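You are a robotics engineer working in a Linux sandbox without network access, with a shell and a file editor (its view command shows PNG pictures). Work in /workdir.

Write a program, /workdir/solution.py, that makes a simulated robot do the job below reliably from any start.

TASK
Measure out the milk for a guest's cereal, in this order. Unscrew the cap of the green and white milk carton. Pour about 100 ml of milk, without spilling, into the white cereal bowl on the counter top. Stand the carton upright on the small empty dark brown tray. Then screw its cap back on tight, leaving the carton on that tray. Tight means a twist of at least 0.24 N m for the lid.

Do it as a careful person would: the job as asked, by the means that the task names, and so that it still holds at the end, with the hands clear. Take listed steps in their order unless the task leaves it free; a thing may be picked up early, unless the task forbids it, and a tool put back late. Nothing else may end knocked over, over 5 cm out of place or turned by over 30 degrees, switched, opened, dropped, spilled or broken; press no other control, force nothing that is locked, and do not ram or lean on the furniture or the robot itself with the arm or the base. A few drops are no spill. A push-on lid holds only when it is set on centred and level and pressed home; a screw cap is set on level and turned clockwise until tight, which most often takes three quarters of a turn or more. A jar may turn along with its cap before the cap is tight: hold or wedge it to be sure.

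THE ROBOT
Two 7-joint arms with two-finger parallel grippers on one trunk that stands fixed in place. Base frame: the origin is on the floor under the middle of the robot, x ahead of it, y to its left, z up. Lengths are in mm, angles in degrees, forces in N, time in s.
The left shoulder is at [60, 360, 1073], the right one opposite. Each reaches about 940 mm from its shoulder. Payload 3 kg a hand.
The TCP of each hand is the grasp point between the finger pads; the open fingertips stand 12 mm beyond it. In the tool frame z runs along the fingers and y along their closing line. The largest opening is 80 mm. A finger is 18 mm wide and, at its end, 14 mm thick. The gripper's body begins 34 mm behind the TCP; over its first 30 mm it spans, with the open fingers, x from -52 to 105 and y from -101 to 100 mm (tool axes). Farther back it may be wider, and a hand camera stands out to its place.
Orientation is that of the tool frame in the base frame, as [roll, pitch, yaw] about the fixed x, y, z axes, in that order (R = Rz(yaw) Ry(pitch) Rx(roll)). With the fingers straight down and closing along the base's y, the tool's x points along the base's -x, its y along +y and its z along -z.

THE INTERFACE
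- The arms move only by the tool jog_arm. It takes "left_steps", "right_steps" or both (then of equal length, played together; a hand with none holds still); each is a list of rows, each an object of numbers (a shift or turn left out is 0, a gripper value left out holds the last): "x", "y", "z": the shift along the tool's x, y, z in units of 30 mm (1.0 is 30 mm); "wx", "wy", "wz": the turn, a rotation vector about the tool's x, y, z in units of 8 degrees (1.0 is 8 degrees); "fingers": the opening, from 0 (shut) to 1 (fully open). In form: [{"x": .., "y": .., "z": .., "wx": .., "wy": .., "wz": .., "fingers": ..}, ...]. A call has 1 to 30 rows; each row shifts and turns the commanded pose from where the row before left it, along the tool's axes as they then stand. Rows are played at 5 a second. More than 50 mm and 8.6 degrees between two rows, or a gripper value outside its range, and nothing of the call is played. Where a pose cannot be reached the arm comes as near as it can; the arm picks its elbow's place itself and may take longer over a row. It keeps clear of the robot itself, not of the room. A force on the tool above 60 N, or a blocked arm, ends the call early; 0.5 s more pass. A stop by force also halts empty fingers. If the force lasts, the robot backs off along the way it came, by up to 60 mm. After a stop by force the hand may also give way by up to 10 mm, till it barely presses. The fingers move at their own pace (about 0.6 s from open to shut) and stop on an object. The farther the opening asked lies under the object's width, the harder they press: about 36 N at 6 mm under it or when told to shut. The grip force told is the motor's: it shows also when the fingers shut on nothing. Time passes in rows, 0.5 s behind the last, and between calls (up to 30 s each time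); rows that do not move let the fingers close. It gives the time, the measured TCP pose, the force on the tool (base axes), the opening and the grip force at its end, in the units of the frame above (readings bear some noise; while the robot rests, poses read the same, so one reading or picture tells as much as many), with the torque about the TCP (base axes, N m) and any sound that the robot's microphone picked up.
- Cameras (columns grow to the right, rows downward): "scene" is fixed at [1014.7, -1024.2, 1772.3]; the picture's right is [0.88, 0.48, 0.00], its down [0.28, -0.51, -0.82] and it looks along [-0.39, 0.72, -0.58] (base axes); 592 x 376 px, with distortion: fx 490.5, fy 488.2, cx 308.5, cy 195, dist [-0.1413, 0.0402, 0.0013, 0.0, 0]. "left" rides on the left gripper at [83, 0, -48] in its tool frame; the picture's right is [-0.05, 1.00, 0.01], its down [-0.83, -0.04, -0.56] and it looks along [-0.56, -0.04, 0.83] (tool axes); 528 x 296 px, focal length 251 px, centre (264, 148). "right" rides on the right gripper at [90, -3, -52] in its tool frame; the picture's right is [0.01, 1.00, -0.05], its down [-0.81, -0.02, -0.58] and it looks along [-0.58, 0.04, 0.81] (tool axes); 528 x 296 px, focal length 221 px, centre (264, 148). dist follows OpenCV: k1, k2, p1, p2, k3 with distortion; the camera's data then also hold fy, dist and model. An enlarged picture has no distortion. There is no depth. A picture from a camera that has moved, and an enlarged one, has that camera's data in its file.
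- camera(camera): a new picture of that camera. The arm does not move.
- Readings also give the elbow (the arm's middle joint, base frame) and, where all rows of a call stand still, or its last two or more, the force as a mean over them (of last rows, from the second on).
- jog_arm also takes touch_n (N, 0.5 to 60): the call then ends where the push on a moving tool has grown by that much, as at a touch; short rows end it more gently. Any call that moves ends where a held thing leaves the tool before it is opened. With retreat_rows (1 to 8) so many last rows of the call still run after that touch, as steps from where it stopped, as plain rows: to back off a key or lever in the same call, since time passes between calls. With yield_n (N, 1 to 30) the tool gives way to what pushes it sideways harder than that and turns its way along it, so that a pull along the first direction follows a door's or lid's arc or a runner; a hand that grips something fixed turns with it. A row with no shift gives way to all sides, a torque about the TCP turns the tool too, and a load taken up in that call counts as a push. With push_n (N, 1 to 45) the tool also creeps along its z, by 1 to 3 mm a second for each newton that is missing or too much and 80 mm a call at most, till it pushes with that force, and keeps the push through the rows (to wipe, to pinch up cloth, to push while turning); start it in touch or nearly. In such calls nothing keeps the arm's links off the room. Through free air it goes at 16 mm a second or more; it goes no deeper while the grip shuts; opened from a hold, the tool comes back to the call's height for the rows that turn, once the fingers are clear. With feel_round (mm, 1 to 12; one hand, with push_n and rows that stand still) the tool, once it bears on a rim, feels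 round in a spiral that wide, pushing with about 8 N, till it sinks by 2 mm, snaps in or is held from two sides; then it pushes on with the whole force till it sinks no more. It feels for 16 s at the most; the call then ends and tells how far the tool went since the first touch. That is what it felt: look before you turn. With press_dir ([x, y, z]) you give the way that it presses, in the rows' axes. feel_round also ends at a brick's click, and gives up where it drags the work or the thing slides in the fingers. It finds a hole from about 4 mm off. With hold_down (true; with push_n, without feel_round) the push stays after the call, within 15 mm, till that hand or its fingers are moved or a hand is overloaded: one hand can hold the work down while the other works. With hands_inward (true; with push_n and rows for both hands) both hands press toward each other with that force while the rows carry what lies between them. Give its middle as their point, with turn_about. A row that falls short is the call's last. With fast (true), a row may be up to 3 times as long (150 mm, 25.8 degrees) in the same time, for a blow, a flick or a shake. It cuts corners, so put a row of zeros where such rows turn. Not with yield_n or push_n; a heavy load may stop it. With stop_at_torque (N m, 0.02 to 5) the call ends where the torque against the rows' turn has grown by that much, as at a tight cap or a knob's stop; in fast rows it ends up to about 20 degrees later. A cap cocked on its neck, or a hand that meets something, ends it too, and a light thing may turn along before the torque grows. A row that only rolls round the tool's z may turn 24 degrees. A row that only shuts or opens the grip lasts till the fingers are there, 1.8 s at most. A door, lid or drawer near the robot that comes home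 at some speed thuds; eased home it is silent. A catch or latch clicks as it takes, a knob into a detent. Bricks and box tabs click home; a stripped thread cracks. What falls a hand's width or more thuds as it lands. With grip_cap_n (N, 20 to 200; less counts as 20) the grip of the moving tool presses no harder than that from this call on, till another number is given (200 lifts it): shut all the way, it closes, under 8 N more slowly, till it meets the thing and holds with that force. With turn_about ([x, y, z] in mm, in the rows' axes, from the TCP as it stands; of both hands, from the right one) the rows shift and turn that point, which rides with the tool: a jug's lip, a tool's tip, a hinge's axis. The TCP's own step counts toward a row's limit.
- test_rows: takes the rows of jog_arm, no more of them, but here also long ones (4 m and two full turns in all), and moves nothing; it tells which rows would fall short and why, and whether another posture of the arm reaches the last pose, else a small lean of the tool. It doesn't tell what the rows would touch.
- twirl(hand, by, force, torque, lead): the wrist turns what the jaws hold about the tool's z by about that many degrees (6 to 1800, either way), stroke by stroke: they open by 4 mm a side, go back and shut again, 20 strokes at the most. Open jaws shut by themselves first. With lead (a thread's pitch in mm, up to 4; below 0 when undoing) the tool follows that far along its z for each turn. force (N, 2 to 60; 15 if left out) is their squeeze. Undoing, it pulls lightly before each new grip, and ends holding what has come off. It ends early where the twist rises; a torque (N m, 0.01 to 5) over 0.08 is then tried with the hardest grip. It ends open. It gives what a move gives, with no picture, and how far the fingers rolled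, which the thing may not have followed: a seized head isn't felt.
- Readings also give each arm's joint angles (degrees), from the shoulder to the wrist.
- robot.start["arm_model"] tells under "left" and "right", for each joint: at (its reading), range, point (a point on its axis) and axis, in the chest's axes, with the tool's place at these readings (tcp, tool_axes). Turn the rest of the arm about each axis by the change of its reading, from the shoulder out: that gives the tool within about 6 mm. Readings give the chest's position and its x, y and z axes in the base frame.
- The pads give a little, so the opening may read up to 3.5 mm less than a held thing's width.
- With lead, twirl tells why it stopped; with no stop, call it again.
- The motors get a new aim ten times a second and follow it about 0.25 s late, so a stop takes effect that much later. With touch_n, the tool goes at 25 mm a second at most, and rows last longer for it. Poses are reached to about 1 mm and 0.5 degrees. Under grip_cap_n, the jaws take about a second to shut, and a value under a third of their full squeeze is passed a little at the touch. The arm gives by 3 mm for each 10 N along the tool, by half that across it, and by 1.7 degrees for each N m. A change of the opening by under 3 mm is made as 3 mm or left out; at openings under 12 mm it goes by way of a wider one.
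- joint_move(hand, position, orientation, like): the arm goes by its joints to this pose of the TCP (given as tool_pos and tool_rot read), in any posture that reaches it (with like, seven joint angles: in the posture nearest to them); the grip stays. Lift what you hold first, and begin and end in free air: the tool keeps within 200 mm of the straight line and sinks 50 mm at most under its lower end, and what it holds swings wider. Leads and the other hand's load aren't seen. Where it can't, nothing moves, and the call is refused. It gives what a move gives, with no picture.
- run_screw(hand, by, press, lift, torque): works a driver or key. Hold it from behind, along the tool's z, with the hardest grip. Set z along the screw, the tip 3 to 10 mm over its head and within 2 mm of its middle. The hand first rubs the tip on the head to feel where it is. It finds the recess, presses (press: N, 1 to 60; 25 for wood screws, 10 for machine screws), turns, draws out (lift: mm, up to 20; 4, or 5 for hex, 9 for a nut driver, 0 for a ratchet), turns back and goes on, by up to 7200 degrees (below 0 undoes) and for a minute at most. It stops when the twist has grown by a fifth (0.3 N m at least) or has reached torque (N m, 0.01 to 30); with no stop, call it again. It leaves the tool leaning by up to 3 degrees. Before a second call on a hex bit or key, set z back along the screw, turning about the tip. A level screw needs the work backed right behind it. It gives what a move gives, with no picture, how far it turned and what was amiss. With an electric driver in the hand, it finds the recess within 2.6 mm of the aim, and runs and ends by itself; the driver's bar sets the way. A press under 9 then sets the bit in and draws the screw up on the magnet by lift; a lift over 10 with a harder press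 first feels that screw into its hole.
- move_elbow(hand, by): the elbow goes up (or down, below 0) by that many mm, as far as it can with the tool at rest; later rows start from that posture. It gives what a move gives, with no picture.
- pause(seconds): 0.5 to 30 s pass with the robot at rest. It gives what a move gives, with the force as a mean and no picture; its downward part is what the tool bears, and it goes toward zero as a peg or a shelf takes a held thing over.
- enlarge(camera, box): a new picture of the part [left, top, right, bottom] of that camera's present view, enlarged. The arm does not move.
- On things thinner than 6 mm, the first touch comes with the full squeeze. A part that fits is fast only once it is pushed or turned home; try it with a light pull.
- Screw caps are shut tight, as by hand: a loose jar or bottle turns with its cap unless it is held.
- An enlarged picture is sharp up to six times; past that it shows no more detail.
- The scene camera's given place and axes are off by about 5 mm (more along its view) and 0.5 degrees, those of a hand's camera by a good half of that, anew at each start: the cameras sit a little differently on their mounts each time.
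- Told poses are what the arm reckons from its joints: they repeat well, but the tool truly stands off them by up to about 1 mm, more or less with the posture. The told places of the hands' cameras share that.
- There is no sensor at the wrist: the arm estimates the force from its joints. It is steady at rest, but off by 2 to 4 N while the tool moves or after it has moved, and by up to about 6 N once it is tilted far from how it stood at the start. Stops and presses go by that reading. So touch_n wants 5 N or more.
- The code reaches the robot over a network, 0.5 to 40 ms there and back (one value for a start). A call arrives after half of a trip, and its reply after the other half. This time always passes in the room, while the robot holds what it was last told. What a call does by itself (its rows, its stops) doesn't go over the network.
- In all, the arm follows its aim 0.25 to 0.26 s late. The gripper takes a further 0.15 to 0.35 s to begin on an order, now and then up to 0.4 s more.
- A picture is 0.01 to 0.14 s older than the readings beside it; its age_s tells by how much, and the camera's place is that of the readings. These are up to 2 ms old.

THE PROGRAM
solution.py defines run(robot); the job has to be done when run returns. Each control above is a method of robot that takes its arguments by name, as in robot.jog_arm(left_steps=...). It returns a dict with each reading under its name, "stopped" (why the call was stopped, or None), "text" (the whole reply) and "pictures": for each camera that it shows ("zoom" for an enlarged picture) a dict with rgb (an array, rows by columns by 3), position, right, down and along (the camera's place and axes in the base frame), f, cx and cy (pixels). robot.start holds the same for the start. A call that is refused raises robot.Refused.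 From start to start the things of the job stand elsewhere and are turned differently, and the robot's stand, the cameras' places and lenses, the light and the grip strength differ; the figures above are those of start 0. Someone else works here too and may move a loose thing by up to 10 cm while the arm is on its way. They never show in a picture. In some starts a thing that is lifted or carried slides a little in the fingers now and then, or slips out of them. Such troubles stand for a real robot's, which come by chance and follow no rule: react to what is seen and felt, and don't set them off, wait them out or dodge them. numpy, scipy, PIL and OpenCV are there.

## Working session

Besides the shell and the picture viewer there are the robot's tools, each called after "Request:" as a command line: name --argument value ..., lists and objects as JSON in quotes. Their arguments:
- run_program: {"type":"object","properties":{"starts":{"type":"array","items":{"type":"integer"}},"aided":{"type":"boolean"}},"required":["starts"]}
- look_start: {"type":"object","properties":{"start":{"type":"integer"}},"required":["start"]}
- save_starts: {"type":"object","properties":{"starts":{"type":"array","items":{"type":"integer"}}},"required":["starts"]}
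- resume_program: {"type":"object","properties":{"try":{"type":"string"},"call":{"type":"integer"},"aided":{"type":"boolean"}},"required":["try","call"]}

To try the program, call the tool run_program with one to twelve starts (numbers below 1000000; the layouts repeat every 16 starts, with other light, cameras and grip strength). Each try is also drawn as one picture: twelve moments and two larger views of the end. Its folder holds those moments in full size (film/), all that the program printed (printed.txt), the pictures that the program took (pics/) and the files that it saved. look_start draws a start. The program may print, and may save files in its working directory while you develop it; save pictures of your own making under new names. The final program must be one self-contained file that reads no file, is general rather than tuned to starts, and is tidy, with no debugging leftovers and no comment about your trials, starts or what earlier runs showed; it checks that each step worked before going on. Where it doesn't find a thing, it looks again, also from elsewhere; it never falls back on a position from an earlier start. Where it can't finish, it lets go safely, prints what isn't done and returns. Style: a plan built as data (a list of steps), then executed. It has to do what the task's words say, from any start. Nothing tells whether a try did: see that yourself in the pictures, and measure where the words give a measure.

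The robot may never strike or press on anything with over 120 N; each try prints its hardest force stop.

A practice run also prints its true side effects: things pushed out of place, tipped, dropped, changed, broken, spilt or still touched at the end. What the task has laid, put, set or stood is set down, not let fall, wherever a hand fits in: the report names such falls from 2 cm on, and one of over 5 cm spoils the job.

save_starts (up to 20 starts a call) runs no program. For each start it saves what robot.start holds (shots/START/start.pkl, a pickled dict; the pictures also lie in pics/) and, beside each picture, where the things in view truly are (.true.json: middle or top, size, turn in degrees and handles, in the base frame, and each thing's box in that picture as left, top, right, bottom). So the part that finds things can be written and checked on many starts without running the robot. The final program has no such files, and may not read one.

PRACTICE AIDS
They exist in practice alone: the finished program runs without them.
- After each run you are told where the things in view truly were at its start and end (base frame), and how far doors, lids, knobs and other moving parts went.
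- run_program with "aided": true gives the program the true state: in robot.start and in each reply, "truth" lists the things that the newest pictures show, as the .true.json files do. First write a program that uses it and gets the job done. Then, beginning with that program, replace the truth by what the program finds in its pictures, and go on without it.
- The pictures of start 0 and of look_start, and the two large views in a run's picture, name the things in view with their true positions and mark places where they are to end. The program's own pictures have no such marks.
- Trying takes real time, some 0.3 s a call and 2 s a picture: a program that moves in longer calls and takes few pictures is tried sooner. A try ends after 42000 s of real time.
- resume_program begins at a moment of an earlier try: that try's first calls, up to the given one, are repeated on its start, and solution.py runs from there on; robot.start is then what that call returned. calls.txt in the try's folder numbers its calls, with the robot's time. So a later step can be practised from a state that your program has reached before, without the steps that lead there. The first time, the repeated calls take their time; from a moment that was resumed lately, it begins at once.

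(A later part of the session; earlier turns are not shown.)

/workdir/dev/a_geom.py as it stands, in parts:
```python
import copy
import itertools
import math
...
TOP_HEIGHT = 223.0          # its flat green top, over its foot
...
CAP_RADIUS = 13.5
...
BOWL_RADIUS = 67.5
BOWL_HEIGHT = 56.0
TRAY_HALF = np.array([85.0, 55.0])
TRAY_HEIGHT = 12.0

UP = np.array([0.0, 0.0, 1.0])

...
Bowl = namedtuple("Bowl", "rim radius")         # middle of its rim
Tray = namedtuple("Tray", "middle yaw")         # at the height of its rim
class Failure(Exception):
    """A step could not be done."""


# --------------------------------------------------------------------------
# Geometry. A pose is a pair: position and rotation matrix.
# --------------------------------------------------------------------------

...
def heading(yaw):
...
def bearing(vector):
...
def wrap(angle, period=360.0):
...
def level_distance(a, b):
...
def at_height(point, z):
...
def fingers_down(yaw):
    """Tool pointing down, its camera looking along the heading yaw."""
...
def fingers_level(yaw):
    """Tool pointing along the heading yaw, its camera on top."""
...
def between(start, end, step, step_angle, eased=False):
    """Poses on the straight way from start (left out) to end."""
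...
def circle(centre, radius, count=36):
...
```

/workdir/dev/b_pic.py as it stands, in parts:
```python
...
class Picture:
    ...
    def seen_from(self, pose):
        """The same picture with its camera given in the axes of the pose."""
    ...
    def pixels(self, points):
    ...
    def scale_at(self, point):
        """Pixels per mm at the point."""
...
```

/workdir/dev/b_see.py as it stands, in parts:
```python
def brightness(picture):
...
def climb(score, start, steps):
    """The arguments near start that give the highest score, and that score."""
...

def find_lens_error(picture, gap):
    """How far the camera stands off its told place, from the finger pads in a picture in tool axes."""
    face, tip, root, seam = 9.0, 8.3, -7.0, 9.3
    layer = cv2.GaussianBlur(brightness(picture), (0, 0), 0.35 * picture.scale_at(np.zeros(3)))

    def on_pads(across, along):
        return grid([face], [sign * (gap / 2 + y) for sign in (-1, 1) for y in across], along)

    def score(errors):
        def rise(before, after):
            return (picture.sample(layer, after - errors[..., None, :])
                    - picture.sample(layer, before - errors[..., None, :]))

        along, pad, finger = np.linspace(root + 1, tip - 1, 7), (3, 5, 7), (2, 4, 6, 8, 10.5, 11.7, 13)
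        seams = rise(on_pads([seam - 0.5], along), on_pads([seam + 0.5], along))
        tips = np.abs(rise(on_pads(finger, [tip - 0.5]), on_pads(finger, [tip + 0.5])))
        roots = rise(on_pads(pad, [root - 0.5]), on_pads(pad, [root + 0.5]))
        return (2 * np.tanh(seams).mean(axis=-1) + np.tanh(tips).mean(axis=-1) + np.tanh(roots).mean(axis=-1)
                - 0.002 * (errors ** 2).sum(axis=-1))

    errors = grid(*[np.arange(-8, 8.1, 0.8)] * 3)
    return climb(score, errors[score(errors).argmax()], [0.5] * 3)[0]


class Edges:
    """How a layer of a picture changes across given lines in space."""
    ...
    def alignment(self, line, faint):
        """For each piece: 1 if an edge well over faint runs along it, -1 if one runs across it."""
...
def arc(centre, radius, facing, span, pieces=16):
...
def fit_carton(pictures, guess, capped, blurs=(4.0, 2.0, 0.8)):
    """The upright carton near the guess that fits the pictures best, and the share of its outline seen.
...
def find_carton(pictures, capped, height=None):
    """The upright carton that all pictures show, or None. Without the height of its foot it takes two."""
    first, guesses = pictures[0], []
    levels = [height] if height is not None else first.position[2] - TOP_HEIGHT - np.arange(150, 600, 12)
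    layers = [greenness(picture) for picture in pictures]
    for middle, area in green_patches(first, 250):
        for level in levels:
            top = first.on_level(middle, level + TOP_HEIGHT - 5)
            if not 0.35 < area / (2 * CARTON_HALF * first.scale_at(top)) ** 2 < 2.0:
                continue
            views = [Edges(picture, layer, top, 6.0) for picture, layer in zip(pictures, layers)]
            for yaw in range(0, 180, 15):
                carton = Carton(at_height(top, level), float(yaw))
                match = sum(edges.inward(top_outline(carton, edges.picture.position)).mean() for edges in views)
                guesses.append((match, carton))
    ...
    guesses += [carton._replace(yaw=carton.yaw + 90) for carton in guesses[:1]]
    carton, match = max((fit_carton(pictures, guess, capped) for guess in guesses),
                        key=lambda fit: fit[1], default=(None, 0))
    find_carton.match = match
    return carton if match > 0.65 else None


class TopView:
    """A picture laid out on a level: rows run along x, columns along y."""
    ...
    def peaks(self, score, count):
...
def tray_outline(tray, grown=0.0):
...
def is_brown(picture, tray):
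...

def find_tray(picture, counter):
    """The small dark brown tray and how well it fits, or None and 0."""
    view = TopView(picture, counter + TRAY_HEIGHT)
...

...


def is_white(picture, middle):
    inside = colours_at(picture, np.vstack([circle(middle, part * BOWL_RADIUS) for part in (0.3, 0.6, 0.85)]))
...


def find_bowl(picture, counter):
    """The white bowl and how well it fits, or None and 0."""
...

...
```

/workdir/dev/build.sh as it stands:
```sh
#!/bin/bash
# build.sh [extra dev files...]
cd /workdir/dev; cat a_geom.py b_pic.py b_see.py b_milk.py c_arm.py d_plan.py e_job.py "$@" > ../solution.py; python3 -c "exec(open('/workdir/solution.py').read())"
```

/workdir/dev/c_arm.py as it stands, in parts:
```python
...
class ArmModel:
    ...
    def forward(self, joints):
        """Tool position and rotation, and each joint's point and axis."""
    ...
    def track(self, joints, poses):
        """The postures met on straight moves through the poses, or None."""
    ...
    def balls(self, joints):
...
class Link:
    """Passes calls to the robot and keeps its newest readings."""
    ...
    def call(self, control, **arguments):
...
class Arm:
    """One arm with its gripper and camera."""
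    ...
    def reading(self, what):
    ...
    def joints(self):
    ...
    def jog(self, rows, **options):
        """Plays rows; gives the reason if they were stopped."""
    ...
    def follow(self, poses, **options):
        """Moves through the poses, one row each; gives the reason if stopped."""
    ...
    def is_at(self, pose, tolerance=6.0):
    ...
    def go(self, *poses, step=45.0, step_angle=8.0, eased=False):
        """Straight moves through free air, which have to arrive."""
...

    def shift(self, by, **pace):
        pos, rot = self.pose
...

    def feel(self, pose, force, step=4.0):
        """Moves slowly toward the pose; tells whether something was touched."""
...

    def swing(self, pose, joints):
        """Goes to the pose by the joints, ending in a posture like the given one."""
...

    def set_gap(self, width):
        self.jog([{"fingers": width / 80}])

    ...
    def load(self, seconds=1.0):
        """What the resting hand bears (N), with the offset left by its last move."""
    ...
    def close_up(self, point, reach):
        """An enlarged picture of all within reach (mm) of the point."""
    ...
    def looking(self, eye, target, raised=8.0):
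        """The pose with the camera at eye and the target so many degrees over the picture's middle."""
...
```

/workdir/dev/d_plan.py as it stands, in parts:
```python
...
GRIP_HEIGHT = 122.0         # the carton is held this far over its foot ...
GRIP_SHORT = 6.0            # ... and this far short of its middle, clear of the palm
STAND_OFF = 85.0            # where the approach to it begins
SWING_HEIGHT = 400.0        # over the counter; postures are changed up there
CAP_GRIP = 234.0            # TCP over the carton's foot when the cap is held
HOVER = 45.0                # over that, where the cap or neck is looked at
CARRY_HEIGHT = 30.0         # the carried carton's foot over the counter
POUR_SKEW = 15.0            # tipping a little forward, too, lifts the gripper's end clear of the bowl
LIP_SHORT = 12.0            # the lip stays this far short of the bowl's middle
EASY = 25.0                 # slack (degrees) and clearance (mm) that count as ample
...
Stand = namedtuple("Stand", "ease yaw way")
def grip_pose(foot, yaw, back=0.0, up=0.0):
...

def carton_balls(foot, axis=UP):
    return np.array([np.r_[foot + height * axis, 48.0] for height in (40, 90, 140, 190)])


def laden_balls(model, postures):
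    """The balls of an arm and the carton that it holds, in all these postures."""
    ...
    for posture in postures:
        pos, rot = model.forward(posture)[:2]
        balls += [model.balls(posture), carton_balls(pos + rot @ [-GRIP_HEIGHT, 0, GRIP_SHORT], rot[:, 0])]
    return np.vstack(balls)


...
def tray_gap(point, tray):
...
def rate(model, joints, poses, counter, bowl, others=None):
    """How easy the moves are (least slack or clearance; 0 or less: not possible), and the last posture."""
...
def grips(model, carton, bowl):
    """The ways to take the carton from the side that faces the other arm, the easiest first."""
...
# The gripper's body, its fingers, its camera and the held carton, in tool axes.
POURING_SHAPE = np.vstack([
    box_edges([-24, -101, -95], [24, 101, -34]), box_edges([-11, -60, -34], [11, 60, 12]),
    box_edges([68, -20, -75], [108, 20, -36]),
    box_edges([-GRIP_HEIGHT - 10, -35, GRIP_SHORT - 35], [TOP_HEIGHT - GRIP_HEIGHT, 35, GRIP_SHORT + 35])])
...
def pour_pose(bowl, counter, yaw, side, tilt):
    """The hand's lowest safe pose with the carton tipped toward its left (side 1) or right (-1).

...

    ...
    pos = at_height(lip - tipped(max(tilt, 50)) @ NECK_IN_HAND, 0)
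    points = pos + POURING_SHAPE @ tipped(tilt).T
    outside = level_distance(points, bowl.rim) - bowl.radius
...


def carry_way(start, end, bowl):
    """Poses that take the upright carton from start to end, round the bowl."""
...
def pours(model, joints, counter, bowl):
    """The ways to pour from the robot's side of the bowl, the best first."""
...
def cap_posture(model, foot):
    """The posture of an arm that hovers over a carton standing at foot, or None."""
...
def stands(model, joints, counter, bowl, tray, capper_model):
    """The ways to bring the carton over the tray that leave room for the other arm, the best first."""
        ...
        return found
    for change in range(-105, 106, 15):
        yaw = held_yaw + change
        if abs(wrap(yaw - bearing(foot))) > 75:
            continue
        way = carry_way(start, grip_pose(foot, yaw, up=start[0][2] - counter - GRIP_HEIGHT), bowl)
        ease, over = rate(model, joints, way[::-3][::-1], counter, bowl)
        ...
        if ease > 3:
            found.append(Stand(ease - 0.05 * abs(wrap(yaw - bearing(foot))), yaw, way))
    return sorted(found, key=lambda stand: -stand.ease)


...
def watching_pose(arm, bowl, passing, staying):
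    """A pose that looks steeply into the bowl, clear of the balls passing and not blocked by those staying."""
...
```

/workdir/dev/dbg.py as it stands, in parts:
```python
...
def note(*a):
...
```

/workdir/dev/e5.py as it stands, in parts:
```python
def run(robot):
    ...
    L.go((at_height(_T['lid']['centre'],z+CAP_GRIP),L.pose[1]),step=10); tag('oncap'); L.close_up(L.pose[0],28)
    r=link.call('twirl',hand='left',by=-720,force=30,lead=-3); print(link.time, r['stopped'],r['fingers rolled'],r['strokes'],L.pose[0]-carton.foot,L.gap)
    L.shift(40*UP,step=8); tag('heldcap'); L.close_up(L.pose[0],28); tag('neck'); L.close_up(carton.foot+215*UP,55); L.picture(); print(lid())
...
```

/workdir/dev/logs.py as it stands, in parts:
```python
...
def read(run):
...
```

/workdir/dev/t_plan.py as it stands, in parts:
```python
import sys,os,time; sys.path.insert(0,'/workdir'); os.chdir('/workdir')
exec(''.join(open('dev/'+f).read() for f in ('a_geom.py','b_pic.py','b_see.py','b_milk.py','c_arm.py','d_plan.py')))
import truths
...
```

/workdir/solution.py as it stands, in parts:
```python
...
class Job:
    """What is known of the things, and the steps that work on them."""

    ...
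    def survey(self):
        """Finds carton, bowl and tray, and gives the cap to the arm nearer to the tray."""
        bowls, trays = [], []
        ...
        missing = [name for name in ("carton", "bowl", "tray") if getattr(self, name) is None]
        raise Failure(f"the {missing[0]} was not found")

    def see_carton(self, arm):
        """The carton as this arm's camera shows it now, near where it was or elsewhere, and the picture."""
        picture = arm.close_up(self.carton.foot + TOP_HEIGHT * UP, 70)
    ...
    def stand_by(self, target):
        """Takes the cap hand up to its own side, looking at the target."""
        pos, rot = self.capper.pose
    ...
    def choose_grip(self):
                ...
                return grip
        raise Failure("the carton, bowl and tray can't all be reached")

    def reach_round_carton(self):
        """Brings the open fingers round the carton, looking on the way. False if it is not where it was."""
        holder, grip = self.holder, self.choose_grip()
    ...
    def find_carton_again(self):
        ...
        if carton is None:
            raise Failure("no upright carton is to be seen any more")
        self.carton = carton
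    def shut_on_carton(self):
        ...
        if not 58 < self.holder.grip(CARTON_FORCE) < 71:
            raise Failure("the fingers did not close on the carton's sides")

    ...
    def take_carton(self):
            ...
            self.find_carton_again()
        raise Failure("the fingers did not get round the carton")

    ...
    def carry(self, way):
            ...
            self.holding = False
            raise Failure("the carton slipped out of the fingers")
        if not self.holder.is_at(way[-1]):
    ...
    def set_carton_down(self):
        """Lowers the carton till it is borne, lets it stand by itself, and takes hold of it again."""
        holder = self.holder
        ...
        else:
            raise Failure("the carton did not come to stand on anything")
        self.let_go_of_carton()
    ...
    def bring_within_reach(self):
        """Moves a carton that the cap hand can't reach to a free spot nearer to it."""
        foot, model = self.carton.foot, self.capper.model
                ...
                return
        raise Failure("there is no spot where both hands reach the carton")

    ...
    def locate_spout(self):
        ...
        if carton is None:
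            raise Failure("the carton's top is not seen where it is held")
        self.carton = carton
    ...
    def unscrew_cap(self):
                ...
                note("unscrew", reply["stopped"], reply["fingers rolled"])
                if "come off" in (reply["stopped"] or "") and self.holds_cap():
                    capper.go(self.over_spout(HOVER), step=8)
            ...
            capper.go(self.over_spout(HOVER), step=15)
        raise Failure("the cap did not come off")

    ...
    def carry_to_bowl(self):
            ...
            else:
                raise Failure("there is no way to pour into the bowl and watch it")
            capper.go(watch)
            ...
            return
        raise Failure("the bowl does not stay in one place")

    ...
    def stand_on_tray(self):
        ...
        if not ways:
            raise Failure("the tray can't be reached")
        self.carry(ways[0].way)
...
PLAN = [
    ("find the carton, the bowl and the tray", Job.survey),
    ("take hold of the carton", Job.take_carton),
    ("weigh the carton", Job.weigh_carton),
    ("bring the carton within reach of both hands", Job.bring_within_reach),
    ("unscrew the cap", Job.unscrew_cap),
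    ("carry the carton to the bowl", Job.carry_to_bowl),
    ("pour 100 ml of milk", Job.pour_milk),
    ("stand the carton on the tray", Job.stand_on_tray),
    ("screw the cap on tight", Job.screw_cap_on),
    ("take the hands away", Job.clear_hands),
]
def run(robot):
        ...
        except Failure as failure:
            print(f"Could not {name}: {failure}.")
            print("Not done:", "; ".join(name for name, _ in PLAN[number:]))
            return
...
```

```bash
cd /workdir/dev; python3 - <<'E'
import re
s=open('b_see.py').read()
s=s.replace("    find_carton.match = match\n","")
a=s.index("def find_tray(picture"); b=s.index("def is_white(")
s=s[:a]+'''def fit_tray(picture, guess):
    """The tray near the guess that fits the picture best, and how much of its outline is seen."""
    def changed(change):
        return Tray(guess.middle + at_height(change, 0), guess.yaw + change[2])

    edges = Edges(picture, -brightness(picture), guess.middle, 1.5)
    change, match = climb(lambda x: np.tanh(2 * edges.inward(tray_outline(changed(x)))).mean(), np.zeros(3), [2] * 3)
    return changed(change), match


def find_tray(picture, counter):
    """The small dark brown tray and how well it fits, or None and 0."""
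    view = TopView(picture, counter + TRAY_HEIGHT)
    field = view.slope / (np.abs(view.slope) + 0.15)
    yaws, scores = np.arange(0.0, 180, 5), []
    for yaw in yaws:
        outward = np.repeat(np.exp(1j * np.radians(yaw + 90 * np.arange(4))), 11)
        scores.append(view.match(field, tray_outline(Tray(np.zeros(3), yaw)).reshape(-1, 3), outward))
    best_yaw = yaws[np.argmax(scores, axis=0)]
    guesses = [Tray(view.points[cell], best_yaw[cell]) for cell in view.peaks(np.max(scores, axis=0), 6)]
    return best_fit([fit_tray(picture, guess) for guess in guesses if is_brown(picture, guess)], 0.68)


'''+s[b:]
a=s.index("def find_bowl(picture")
s=s[:a]+'''def fit_bowl(picture, guess):
    """The bowl near the guess that fits the picture best, and how much of its rim is seen."""
    def changed(change):
        return Bowl(guess.rim + at_height(change, 0), BOWL_RADIUS + 2 * math.tanh(change[2] / 2))

    def score(change):
        return np.tanh(np.abs(edges.inward(arc(*changed(change), 0, 360, 60))) / 0.08).mean()

    change = np.zeros(3)
    for blur in (1.5, 0.7):
        edges = Edges(picture, brightness(picture), guess.rim, blur)
        change = climb(score, change, [blur] * 3)[0]
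    return changed(change), edges.alignment(arc(*changed(change), 0, 360, 60), 0.02).mean()


def find_bowl(picture, counter):
    """The white bowl and how well it fits, or None and 0."""
    view = TopView(picture, counter + BOWL_HEIGHT)
    field = view.slope ** 2 / (np.abs(view.slope) ** 2 + 0.02 ** 2)
    ring = circle(np.zeros(3), BOWL_RADIUS, 120)
    cells = view.peaks(view.match(field, ring, ((ring[:, 0] + 1j * ring[:, 1]) / BOWL_RADIUS) ** 2), 8)
    guesses = [Bowl(view.points[cell], BOWL_RADIUS) for cell in cells]
    return best_fit([fit_bowl(picture, guess) for guess in guesses if is_white(picture, guess.rim)], 0.45)


def covered(picture, shapes, margin=0.0):
    """The pixels covered by the shapes (each the hull of some points), grown by margin pixels."""
    mask = np.zeros(picture.rgb.shape[:2], np.uint8)
    for points in shapes:
        hull = cv2.convexHull(np.clip(picture.pixels(points), -5000, 5000).astype(np.int32))
        cv2.fillConvexPoly(mask, hull, 1)
        cv2.polylines(mask, [hull], True, 1, 1 + round(2 * margin))
    return mask > 0


def stir(before, after, bowl, in_front):
    """How much the fine detail in the bowl has changed between two pictures from one place."""
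    scale, change = after.scale_at(bowl.rim), brightness(after) - brightness(before)
    detail = cv2.GaussianBlur(change, (0, 0), 0.8 * scale) - cv2.GaussianBlur(change, (0, 0), 2.4 * scale)
    seen = covered(after, [circle(bowl.rim, 0.85 * bowl.radius)]) & ~covered(after, in_front, 12 * scale)
    return np.percentile(np.abs(detail[seen]), 90) if seen.any() else 0.0
'''
s=s.replace('''def find_lens_error(''','''def best_fit(fits, least):
    """Of pairs of a thing and its match, the best that is over least; else None and 0."""
    return max((fit for fit in fits if fit[1] > least), key=lambda fit: fit[1], default=(None, 0.0))


def find_lens_error(''')
s=s.replace('''    carton, match = max((fit_carton(pictures, guess, capped) for guess in guesses),
                        key=lambda fit: fit[1], default=(None, 0))
    return carton if match > 0.65 else None
''','''    return best_fit([fit_carton(pictures, guess, capped) for guess in guesses], 0.65)[0]
''')
open('b_see.py','w').write(s)

s=open('c_arm.py').read()
a=s.index("    def swing(self"); b=s.index("    def set_gap(")
s=s[:a]+'''    def swing(self, joints, splits=2):
        """Goes by the joints into a posture like the given one; where that is refused, in two halves."""
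        pos, rot = self.model.forward(joints)[:2]
        pitch, yaw = math.asin(np.clip(-rot[2, 0], -1, 1)), math.atan2(rot[1, 0], rot[0, 0])
        rest = Rotation.from_euler("yz", [pitch, yaw]).as_matrix().T @ rot
        angles = np.degrees([math.atan2(rest[2, 1], rest[1, 1]), pitch, yaw])
        try:
            self.link.call("joint_move", hand=self.name, position=pos.tolist(),
                           orientation=angles.tolist(), like=joints.tolist())
        except Failure:
            if splits == 0:
                raise
            self.swing((self.joints + joints) / 2, splits - 1)
            self.swing(joints, splits - 1)
        if not self.is_at((pos, rot)):
            raise Failure(f"the {self.name} arm did not get into its posture")

'''+s[b:]
s=s.replace('''    def shift(self, by, **pace):''','''    def rise_to(self, z):
        pos, rot = self.pose
        if pos[2] < z - 5:
            self.go((at_height(pos, z), rot))

    def shift(self, by, **pace):''')
open('c_arm.py','w').write(s)

s=open('a_geom.py').read()
s=s.replace('''    """A step could not be done."""
''','''    """A step could not be done."""


class Slip(Failure):
    """The carton has left the fingers."""
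''').replace("import copy\n","import contextlib\nimport copy\n").replace("TRAY_HEIGHT = 12.0\n","TRAY_HEIGHT = 12.0\nTRAY_FLOOR = 4.0\n")
open('a_geom.py','w').write(s)

s=open('d_plan.py').read()
s=s.replace("POURING_SHAPE = np.vstack([\n","POURING_PARTS = np.array([\n").replace("points = pos + POURING_SHAPE @ tipped(tilt).T","points = pos + POURING_PARTS.reshape(-1, 3) @ tipped(tilt).T")
s=s.replace("LIP_SHORT = 12.0 ","LIP_SHORT = 8.0  ")
s=s.replace('''    for change in range(-105, 106, 15):
        yaw = held_yaw + change
        if abs(wrap(yaw - bearing(foot))) > 75:
            continue
''','''    for askew in range(0, 360, 15):
        yaw = held_yaw + wrap(tray.yaw + askew - held_yaw)
        if abs(wrap(yaw - bearing(foot))) > 75 or abs(yaw - held_yaw) > 120:
            continue
''').replace('''            found.append(Stand(ease - 0.05 * abs(wrap(yaw - bearing(foot))), yaw, way))''','''            found.append(Stand(ease - 0.05 * abs(wrap(yaw - bearing(foot))) - 0.01 * wrap(askew, 90) ** 2, yaw, way))''')
s=s.replace('''def carton_balls(''','''def held_foot(pose):
    return pose[0] + pose[1] @ [-GRIP_HEIGHT, 0, GRIP_SHORT]


def carton_balls(''').replace('''        pos, rot = model.forward(posture)[:2]
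        balls += [model.balls(posture), carton_balls(pos + rot @ [-GRIP_HEIGHT, 0, GRIP_SHORT], rot[:, 0])]''','''        pose = model.forward(posture)[:2]
        balls += [model.balls(posture), carton_balls(held_foot(pose), pose[1][:, 0])]''').replace("def carton_balls(foot, axis=UP):","def carton_balls(foot, axis):")
open('d_plan.py','w').write(s)
E
cat > e_job.py <<'E'


# --------------------------------------------------------------------------
# The job
# --------------------------------------------------------------------------

CARTON_FORCE = 20.0         # N; the carton is crushed by a hard grip
CAP_FORCE = 30.0
CAP_OPENING = 44.0
THREAD_PITCH = 3.0
TIGHT_TORQUE = 0.45         # N m; well over the 0.24 asked for, as the twist is only estimated

# Where the pair of cameras stands to look over the counter, and where it aims.
LOOKOUTS = np.array([[[380, 0, 1450], [640, 0, 880]], [[350, 80, 1430], [580, 300, 880]],
                     [[350, -80, 1430], [580, -300, 880]], [[470, 0, 1440], [760, 0, 880]]], float)


class Job:
    """What is known of the things, and the steps that work on them."""

    def __init__(self, robot):
        self.link = Link(robot)
        self.arms = [Arm(self.link, "left"), Arm(self.link, "right")]
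        self.capper = self.holder = None
        self.carton = self.bowl = self.tray = self.counter = None
        self.capped, self.holding, self.lifted = True, False, False
        self.pour, self.poured = None, 0.0

    def perform(self, step):
        """Does a step; if the carton slips from the fingers, takes it again and begins the step anew."""
        for _ in range(4):
            try:
                return step(self)
            except Slip:
                self.carton = self.carton._replace(foot=at_height(held_foot(self.holder.pose), self.counter))
                self.lifted = False
                self.leave_carton()
                self.find_carton_again()
                self.take_carton()
        raise Failure("the carton keeps slipping out of the fingers")

    # ---- looking

    def take_lookout(self, eye, aim):
        aside = np.array([0.0, 1.0, 0.0])
        poses = {arm: arm.looking(eye + 170 * arm.side * aside, aim + 60 * arm.side * aside, 5) for arm in self.arms}
        for arm in sorted(self.arms, key=lambda arm: arm.side * (arm.pose[0][1] - poses[arm][0][1])):
            arm.follow(between(arm.pose, poses[arm], 45, 8))

    def survey(self):
        """Finds carton, bowl and tray, and gives the cap to the arm nearer to the tray."""
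        bowls, trays = [], []
        for number, lookout in enumerate(LOOKOUTS):
            self.take_lookout(*lookout)
            if number == 0:
                for arm in self.arms:
                    arm.lens_error = find_lens_error(arm.close_up(arm.pose[0], 38).seen_from(arm.pose), arm.gap)
            pictures = [arm.picture() for arm in self.arms]
            self.carton = find_carton(pictures, True) or find_carton(pictures[::-1], True) or self.carton
            if self.carton is None:
                continue
            self.counter = self.carton.foot[2]
            for arm, picture in zip(self.arms, pictures):
                bowl, tray = find_bowl(picture, self.counter)[0], find_tray(picture, self.counter)[0]
                if bowl:
                    bowls.append(find_bowl(arm.close_up(bowl.rim, 110), self.counter))
                if tray:
                    trays.append(find_tray(arm.close_up(tray.middle, 130), self.counter))
            self.bowl, self.tray = best_fit(bowls, 0)[0], best_fit(trays, 0)[0]
            if self.bowl and self.tray:
                self.capper, self.holder = sorted(
                    self.arms, key=lambda arm: level_distance(arm.model.shoulder, self.tray.middle)
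                    - level_distance(arm.model.shoulder, self.bowl.rim))
                return
        missing = [name for name in ("carton", "bowl", "tray") if getattr(self, name) is None]
        raise Failure(f"the {missing[0]} was not found")

    def stand_by(self, target, aside=420.0, ahead=400.0):
        """Takes the cap hand up to its own side, looking at the target."""
        capper = self.capper
        eye = np.array([ahead, capper.side * np.clip(capper.side * target[1] + aside, aside - 90, 560), self.counter + 560])
        capper.rise_to(self.counter + 350)
        capper.go(capper.looking(eye, target, 10))

    def look_for(self, name, find, place):
        """The bowl or the tray as the cap hand's camera shows it now: near its place, or from elsewhere."""
        for standpoint in (None, (420, 400), (250, 500), (420, 580)):
            if standpoint:
                self.stand_by(place, *standpoint)
            thing = find(self.capper.close_up(place, 130), self.counter)[0]
            if thing is None:
                rough = find(self.capper.close_up(place, 260), self.counter)[0]
                thing = rough and find(self.capper.close_up(rough[0], 130), self.counter)[0]
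            if thing:
                return thing
        raise Failure(f"the {name} is not seen any more")

    def see_carton(self, arm):
        """The carton as this arm's camera shows it now, near where it was or elsewhere, and the picture."""
        picture = arm.close_up(self.carton.foot + TOP_HEIGHT * UP, 70)
        carton, match = fit_carton([picture], self.carton, self.capped)
        if match < 0.75:
            picture = arm.close_up(self.carton.foot + TOP_HEIGHT * UP, 180)
            carton = find_carton([picture], self.capped, self.carton.foot[2])
        return carton, picture

    def has_moved(self, carton):
        return level_distance(carton.foot, self.carton.foot) > 12 or abs(wrap(carton.yaw - self.carton.yaw, 90)) > 10

    # ---- taking and carrying the carton

    def choose_grip(self):
        model = self.holder.model
        for grip in grips(model, self.carton, self.bowl):
            ways = pours(model, grip.holding, self.counter, self.bowl)
            if ways and stands(model, ways[0].holding, self.counter, self.bowl, self.tray, self.capper.model):
                return grip
        raise Failure("the carton, bowl and tray can't all be reached")

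    def reach_round_carton(self):
        """Brings the open fingers round the carton, looking on the way. False if it is not where it was."""
        holder, grip = self.holder, self.choose_grip()
        self.stand_by(self.carton.foot + TOP_HEIGHT * UP)
        holder.swing(grip.posture)
        yaw, pictures = grip.yaw, []
        for up in (190, 110):
            holder.go(grip_pose(self.carton.foot, yaw, STAND_OFF, up))
            carton, picture = self.see_carton(holder)
            if carton is None or self.has_moved(carton):
                return False
            pictures.append(picture)
        self.carton = fit_carton(pictures, carton, self.capped)[0]
        yaw += wrap(self.carton.yaw - yaw, 90)
        for back, up in ((STAND_OFF, 20), (55, 0), (0, 0)):
            pose = grip_pose(self.carton.foot, yaw, back, up)
            holder.feel(pose, 9, step=5)
            carton = self.see_carton(self.capper)[0]
            if not holder.is_at(pose) or (carton is not None and self.has_moved(carton)):
                holder.feel(grip_pose(self.carton.foot, yaw, STAND_OFF, up), 15, step=5)
                return False
        return True

    def find_carton_again(self):
        self.holder.rise_to(self.counter + SWING_HEIGHT)
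        carton = self.see_carton(self.holder)[0]
        for standpoint in ((420, 400), (330, 520), (520, 330)):
            if carton is None:
                self.stand_by(self.carton.foot + TOP_HEIGHT * UP, *standpoint)
                carton = self.see_carton(self.capper)[0]
        if carton is None:
            raise Failure("no upright carton is to be seen any more")
        self.carton = carton

    def shut_on_carton(self):
        self.holding = True
        if not 58 < self.holder.grip(CARTON_FORCE) < 71:
            raise Slip("the fingers did not close on the carton's sides")

    def take_carton(self):
        for _ in range(6):
            if self.holding:
                return
            if self.reach_round_carton():
                self.shut_on_carton()
            else:
                self.find_carton_again()
        raise Failure("the fingers did not get round the carton")

    def leave_carton(self):
        holder = self.holder
        holder.set_gap(80)
        self.holding = False
        holder.shift(-STAND_OFF * holder.pose[1][:, 2], step=15)
        self.stand_by(self.carton.foot + TOP_HEIGHT * UP)
        holder.go((holder.pose[0] + 60 * UP, fingers_level(bearing(holder.pose[1][:, 2]))))

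    def carry(self, way):
        stopped = self.holder.follow(way)
        if stopped:
            note("carry stopped", stopped)
            self.holder.load(0.5)
        if self.holder.gap < 55:
            raise Slip("the carton slipped out of the fingers")
        if not self.holder.is_at(way[-1]):
            raise Failure(f"the carton could not be carried all the way ({stopped or 'out of reach'})")

    def lift_carton(self, height=CARRY_HEIGHT):
        pos, rot = self.holder.pose
        self.lifted = True
        if pos[2] < self.counter + GRIP_HEIGHT + height - 3:
            self.carry(between((pos, rot), (at_height(pos, self.counter + GRIP_HEIGHT + height), rot), 12, 5, True))

    def set_carton_down(self, floor):
        """Lowers the carton till it is borne, lets it stand by itself, and takes hold of it again."""
        holder = self.holder
        pos, rot = holder.pose
        for _ in range(6):
            height = holder.pose[0][2]
            touched = holder.feel((at_height(pos, floor + GRIP_HEIGHT - 14), rot), 6, step=1.5)
            if holder.gap < 55:
                raise Slip("the carton slipped out of the fingers")
            if touched and height - holder.pose[0][2] < 0.6:
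                break
        else:
            raise Failure("the carton did not come to stand on anything")
        self.lifted = False
        holder.set_gap(80)
        holder.go((at_height(holder.pose[0], floor + GRIP_HEIGHT), rot), step=8)
        self.shut_on_carton()
        self.carton = self.carton._replace(foot=held_foot(holder.pose))

    def bring_within_reach(self):
        """Moves a carton that the cap hand can't reach to a free spot nearer to it."""
        foot, model = self.carton.foot, self.capper.model
        if cap_posture(model, foot) is not None:
            return
        pos, rot = self.holder.pose
        inward = bearing(model.shoulder - foot)
        for distance, slant in itertools.product(range(20, 220, 20), (0, 20, -20, 40, -40, 60)):
            shift = distance * heading(inward + self.capper.side * slant)
            if (tray_gap(foot + shift, self.tray) > 55 and level_distance(foot + shift, self.bowl.rim) > 140
                    and cap_posture(model, foot + 0.85 * shift) is not None
                    and rate(self.holder.model, self.holder.joints, [(pos + shift, rot)], self.counter, self.bowl)[0] > 5):
                self.lift_carton()
                self.carry(carry_way(self.holder.pose, (self.holder.pose[0] + shift, rot), self.bowl))
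                self.set_carton_down(self.counter)
                return
        raise Failure("there is no spot where both hands reach the carton")

    # ---- the cap

    def locate_spout(self):
        """Looks at the held carton's top from two sides; ends hovering over it. Gives the pictures."""
        capper, foot, pictures = self.capper, self.carton.foot, []
        outward = bearing(foot - capper.model.shoulder)
        if level_distance(capper.pose[0], foot) > 20:
            capper.go((foot + (CAP_GRIP + HOVER + 45) * UP - 40 * heading(outward), fingers_down(outward - 45)))
        for slant in (-45, 45):
            capper.go((foot + (CAP_GRIP + HOVER) * UP, fingers_down(outward + slant)))
            pictures.append(capper.close_up(foot + TOP_HEIGHT * UP, 60))
        carton = find_carton(pictures, self.capped, foot[2])
        if carton is None:
            raise Failure("the carton's top is not seen where it is held")
        self.carton = carton
        return pictures

    def over_spout(self, up):
        return self.carton.foot + (CAP_GRIP + up) * UP, fingers_down(bearing(-self.capper.pose[1][:, 0]))

    def holds_cap(self):
        return abs(self.capper.gap - 2 * CAP_RADIUS) < 4

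    def unscrew_cap(self):
        capper = self.capper
        for _ in range(3):
            capper.set_gap(CAP_OPENING)
            self.locate_spout()
            capper.go(self.over_spout(18), step=15)
            capper.feel(self.over_spout(0), 9)
            if capper.is_at(self.over_spout(0), 2.5):
                reply = self.link.call("twirl", hand=capper.name, by=-1080, force=CAP_FORCE, lead=-THREAD_PITCH / 3)
                note("unscrew", reply["stopped"], reply["fingers rolled"])
                if "come off" in (reply["stopped"] or "") and self.holds_cap():
                    self.capped = False
                    capper.go(self.over_spout(HOVER), step=8)
                    return
            capper.set_gap(CAP_OPENING)
            capper.go(self.over_spout(HOVER), step=15)
        raise Failure("the cap did not come off")

    def screw_cap_on(self):
        capper = self.capper
        self.locate_spout()
        if not self.holds_cap():
            raise Failure("the cap is not in the fingers any more")
        capper.go(self.over_spout(26), self.over_spout(17), step=10)
        capper.jog([{}] * 12, push_n=8)
        note("seated", capper.pose[0] - self.carton.foot)
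        reply = self.link.call("twirl", hand=capper.name, by=900, force=CAP_FORCE, lead=THREAD_PITCH, torque=TIGHT_TORQUE)
        note("screw", reply["stopped"], reply["fingers rolled"])
        capper.go(self.over_spout(HOVER), step=15)
        self.capped = True
        self.locate_spout()

    # ---- pouring

    def tipped(self, tilts):
        return [pour_pose(self.bowl, self.counter, self.pour.yaw, self.pour.side, tilt) for tilt in tilts]

    @property
    def tilt(self):
        return math.degrees(math.acos(self.holder.pose[1][2, 0]))

    def tip_gently(self, tilt):
        rows = 3 + round(abs(tilt - self.tilt) / 5)
        parts = (1 - np.cos(np.linspace(0, np.pi, rows + 1)[1:])) / 2
        self.carry(self.tipped(self.tilt + parts * (tilt - self.tilt)))

    def choose_pour(self):
        """Sets the way to pour and gives the pose from which the cap hand can watch it."""
        holder = self.holder
        for self.pour in pours(holder.model, holder.joints, self.counter, self.bowl):
            postures = holder.model.track(holder.joints, self.pour.way[::-3][::-1] + self.tipped((25, 50, 65, 80)))
            watch = postures and watching_pose(self.capper, self.bowl, laden_balls(holder.model, postures),
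                                               laden_balls(holder.model, postures[-2:]))
            if watch:
                return watch
        raise Failure("there is no way to pour into the bowl and watch it")

    def bowl_is_there(self):
        bowl, match = fit_bowl(self.capper.close_up(self.bowl.rim, 100), self.bowl)
        note("bowl there", match, bowl.rim - self.bowl.rim)
        return match > 0.35 and level_distance(bowl.rim, self.bowl.rim) < 6

    def carry_to_bowl(self):
        holder, capper = self.holder, self.capper
        if level_distance(capper.pose[0], self.carton.foot) < 20:
            capper.shift(50 * UP + 45 * heading(bearing(capper.model.shoulder - capper.pose[0])))
        for _ in range(6):
            watch = self.choose_pour()
            capper.go(watch)
            planned, self.bowl = self.bowl, self.look_for("bowl", find_bowl, self.bowl.rim)
            if level_distance(planned.rim, self.bowl.rim) < 15 and capper.is_at(watch):
                self.lift_carton()
                self.carry(carry_way(holder.pose, self.tipped([0])[0], self.bowl))
                if self.bowl_is_there():
                    return
        raise Failure("the bowl does not stay in one place")

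    def pour_milk(self):
        if self.poured < 85:
            self.carry_to_bowl()
            experiment(self)
            self.tip_gently(0)

    # ---- the tray

    def carton_sag(self):
        """How far the carried carton has slid down in the fingers, as the cap hand's camera shows it."""
        top = held_foot(self.holder.pose) + TOP_HEIGHT * UP
        picture = self.capper.close_up(top, 90)
        carton = find_carton([picture], self.capped, top[2] - TOP_HEIGHT)
        note("sag", carton and carton.foot + TOP_HEIGHT * UP - top, picture.position - top)
        if carton is None:
            return 0.0
        eye = picture.position
        return np.clip((eye[2] - top[2]) * (level_distance(top, eye) / level_distance(carton.foot, eye) - 1), 0, CARRY_HEIGHT)

    def tray_is_there(self):
        tray, match = fit_tray(self.capper.close_up(self.tray.middle, 130), self.tray)
        note("tray there", match, tray.middle - self.tray.middle)
        return match > 0.42 and level_distance(tray.middle, self.tray.middle) < 8

    def stand_on_tray(self):
        holder = self.holder
        self.lift_carton()
        for _ in range(4):
            self.stand_by(self.tray.middle + 120 * UP)
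            self.tray = self.look_for("tray", find_tray, self.tray.middle)
            ways = stands(holder.model, holder.joints, self.counter, self.bowl, self.tray, self.capper.model)
            if not ways:
                raise Failure("the tray can't be reached")
            way = [holder.pose] + ways[0].way
            near = max(1, [tray_gap(held_foot(pose), self.tray) < 90 for pose in way].index(True))
            self.carry(way[:near])
            self.lift_carton(CARRY_HEIGHT + self.carton_sag())
            over = [(at_height(pos, holder.pose[0][2]), rot) for pos, rot in way[near - 1:]]
            self.carry(over)
            if self.tray_is_there():
                self.set_carton_down(self.counter + TRAY_FLOOR)
                if self.tray_is_there():
                    return
                self.lift_carton()
            self.carry(over[::-1])
        raise Failure("the tray does not stay in one place")

    # ---- the end

    def clear_hands(self):
        self.leave_carton()

    def give_up(self):
        """Stands a lifted carton where it last stood and takes the hands away."""
        with contextlib.suppress(Failure):
            if self.lifted:
                if self.tilt > 5:
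                    self.tip_gently(0)
                pose = self.holder.pose
                self.carry(carry_way(pose, (pose[0] + at_height(self.carton.foot - held_foot(pose), 0), pose[1]), self.bowl))
                self.set_carton_down(self.carton.foot[2])
            if self.holding and not self.capped:
                self.screw_cap_on()
        with contextlib.suppress(Failure):
            if self.holding and not self.lifted:
                self.leave_carton()


PLAN = [
    ("find the carton, the bowl and the tray", Job.survey),
    ("take hold of the carton", Job.take_carton),
    ("bring the carton within reach of both hands", Job.bring_within_reach),
    ("unscrew the cap", Job.unscrew_cap),
    ("pour 100 ml of milk into the bowl", Job.pour_milk),
    ("stand the carton on the tray", Job.stand_on_tray),
    ("screw the cap on tight", Job.screw_cap_on),
    ("take the hands away", Job.clear_hands),
]


def run(robot):
    job = Job(robot)
    for number, (name, step) in enumerate(PLAN):
        try:
            job.perform(step)
        except Failure as failure:
            job.give_up()
            print(f"Could not {name}: {failure}.")
            print("Not done:", "; ".join(name for name, _ in PLAN[number:]))
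            return
    print("Done.")
E
cat > x_dry.py <<'E'
def experiment(self):
    self.tip_gently(35); before=self.capper.close_up(self.bowl.rim,80); p0=self.holder.pose
    for t in (42,48):
        self.carry(self.tipped([t])); pic=self.capper.close_up(self.bowl.rim,80); p1=self.holder.pose
        note('stir',t,100*stir(before,pic,self.bowl,[*(p0[0]+POURING_PARTS@p0[1].T),*(p1[0]+POURING_PARTS@p1[1].T)])); before,p0=pic,p1
    for kind in range(2):
        F=[]
        for i in range(8):
            if kind==0: self.holder.jog([{}])
            else: self.holder.load(0.5)
            F.append(self.holder.reading('ft_force')[2])
        note('noise',kind,np.array(F),self.link.time)
    self.poured=100
E
./build.sh dbg.py x_dry.py; python3 t_plan.py
```

```text
0 cap True [(27, -30), (27, -30), (27, -30)]
     -30 [  83.   17.  -43.  135. -100.   71.  -29.] [(28, -35, 1), (27, -50, 1), (26, -65, 1)] [(25, 13), (22, -2)] 0.2
1 cap True [(27, -2), (27, -2), (27, -2)]
     -2 [  64.   11.  -22.  137. -129.   65.  -22.] [(28, -23, 1), (27, -38, 1), (26, -53, 1)] [(24, -9), (22, 6)] 0.1
2 cap True [(28, -31), (28, -31), (28, -31)]
     -31 [ 48.  29.   7. 109. -96.  90. -41.] [(27, -53, 1), (26, -68, 1), (26, -38, 1)] [(24, -9), (22, 6)] 0.2
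3 cap True [(25, 26), (22, 26), (18, 26)]
     26 [  83.   42.  -39.   96. -140.   37.   -7.] [(28, 4, 1), (27, -11, 1)] [(24, 15), (22, 30)] 0.1
4 cap True [(27, -26), (27, -26), (27, -26)]
     -26 [ 87.  21. -41. 132. -98.  70. -29.] [(26, -69, 1), (26, -84, 1), (25, -99, 1)] [(25, 10), (22, -5)] 0.1
5 cap True [(28, -68), (28, -68), (27, -68)]
     -68 [ 44.  47.   5.  82. -76. 112. -48.] [(27, -52, 1), (26, -67, 1), (26, -82, 1)] [(24, -9), (22, 6)] 0.2
6 cap True [(28, -54), (28, -54), (28, -54)]
     -54 [ 49.  29.   9. 111. -76. 107. -37.] [(28, -17, 1), (27, -32, 1), (26, -47, 1)] [(24, 5), (22, 20)] 0.1
7 cap True [(17, -6), (17, -6), (16, -6)]
     -6 [  30.    4.    4.  147. -137.   68.  -20.] [(26, -73, 1), (26, -58, 1), (26, -88, 1)] [(24, 9), (22, 24)] 0.2
8 cap True [(28, -16), (28, -16), (27, -16)]
     -16 [  79.   31.  -40.  117. -106.   57.  -29.] [(27, -48, 1), (27, -33, 1), (26, -63, 1)] [(24, 4), (23, 19)] 0.1
9 cap False [(26, -3), (26, -3), (23, -3)]
     -3 [  67.   33.  -42.  113. -135.   45.  -10.] [(28, -35, 1), (27, -50, 1), (26, -65, 1)] [(24, -11), (23, 4)] 0.2
10 cap True [(19, -96), (18, -96), (17, -96), (14, -6), (13, -6), (12, -6)]
     -96 [ 75.  48. -37.  88. -36. 116. -50.] [(28, -25, 1), (27, -40, 1), (26, -55, 1)] [(24, 4), (23, 19)] 0.2
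     -6 [  37.   -1.    6.  152. -128.   71.  -22.] [(28, -25, 1), (27, -40, 1), (26, -55, 1)] [(24, 4), (23, 19)] 0.3
11 cap True [(28, -60), (28, -60), (27, -60)]
     -60 [ 46.  45.   6.  85. -80. 108. -48.] [(28, -40, 1), (27, -55, 1), (26, -70, 1)] [(24, -5), (22, 10)] 0.2
12 cap True [(28, -54), (28, -54), (28, -54)]
     -54 [ 47.  31.   8. 108. -79. 105. -39.] [(28, -42, 1), (27, -57, 1), (26, -72, 1)] [(22, -3), (20, 12)] 0.2
13 cap True [(28, -60), (28, -60), (28, -60)]
     -60 [ 40.  28.   9. 112. -79. 104. -38.] [(26, -79, 1), (26, -94, 1), (25, -109, 1)] [(24, -11), (22, 4)] 0.2
14 cap True [(28, -68), (28, -68), (28, -68)]
     -68 [ 45.  39.   7.  93. -73. 113. -43.] [(27, -54, 1), (26, -69, 1), (26, -84, 1)] [(24, -10), (23, 5)] 0.1
15 cap True [(28, -46), (28, -46), (28, -46)]
     -46 [ 46.  30.   8. 111. -86.  99. -39.] [(26, -65, 1), (26, -50, 1), (26, -80, 1)] [(24, -11), (22, 4)] 0.1
```

```bash
cd /workdir/dev; python3 - <<'E'
s=open('e_job.py').read()
a=s.index("        for _ in range(4):\n            try:"); b=s.index('        raise Failure("the carton keeps slipping')
s=s[:a]+'''        for slips in range(4):
            with contextlib.suppress(Slip):
                if slips:
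                    self.take_carton_again()
                return step(self)
'''+s[b:]
s=s.replace('''    def leave_carton(self):''','''    def take_carton_again(self):
        note("SLIP", self.holder.gap)
        self.carton = self.carton._replace(foot=at_height(held_foot(self.holder.pose), self.counter))
        self.lifted = False
        self.leave_carton()
        self.find_carton_again()
        self.take_carton()

    def leave_carton(self):''')
open('e_job.py','w').write(s)
E
./build.sh dbg.py x_dry.py
```

```text
(no output)
```

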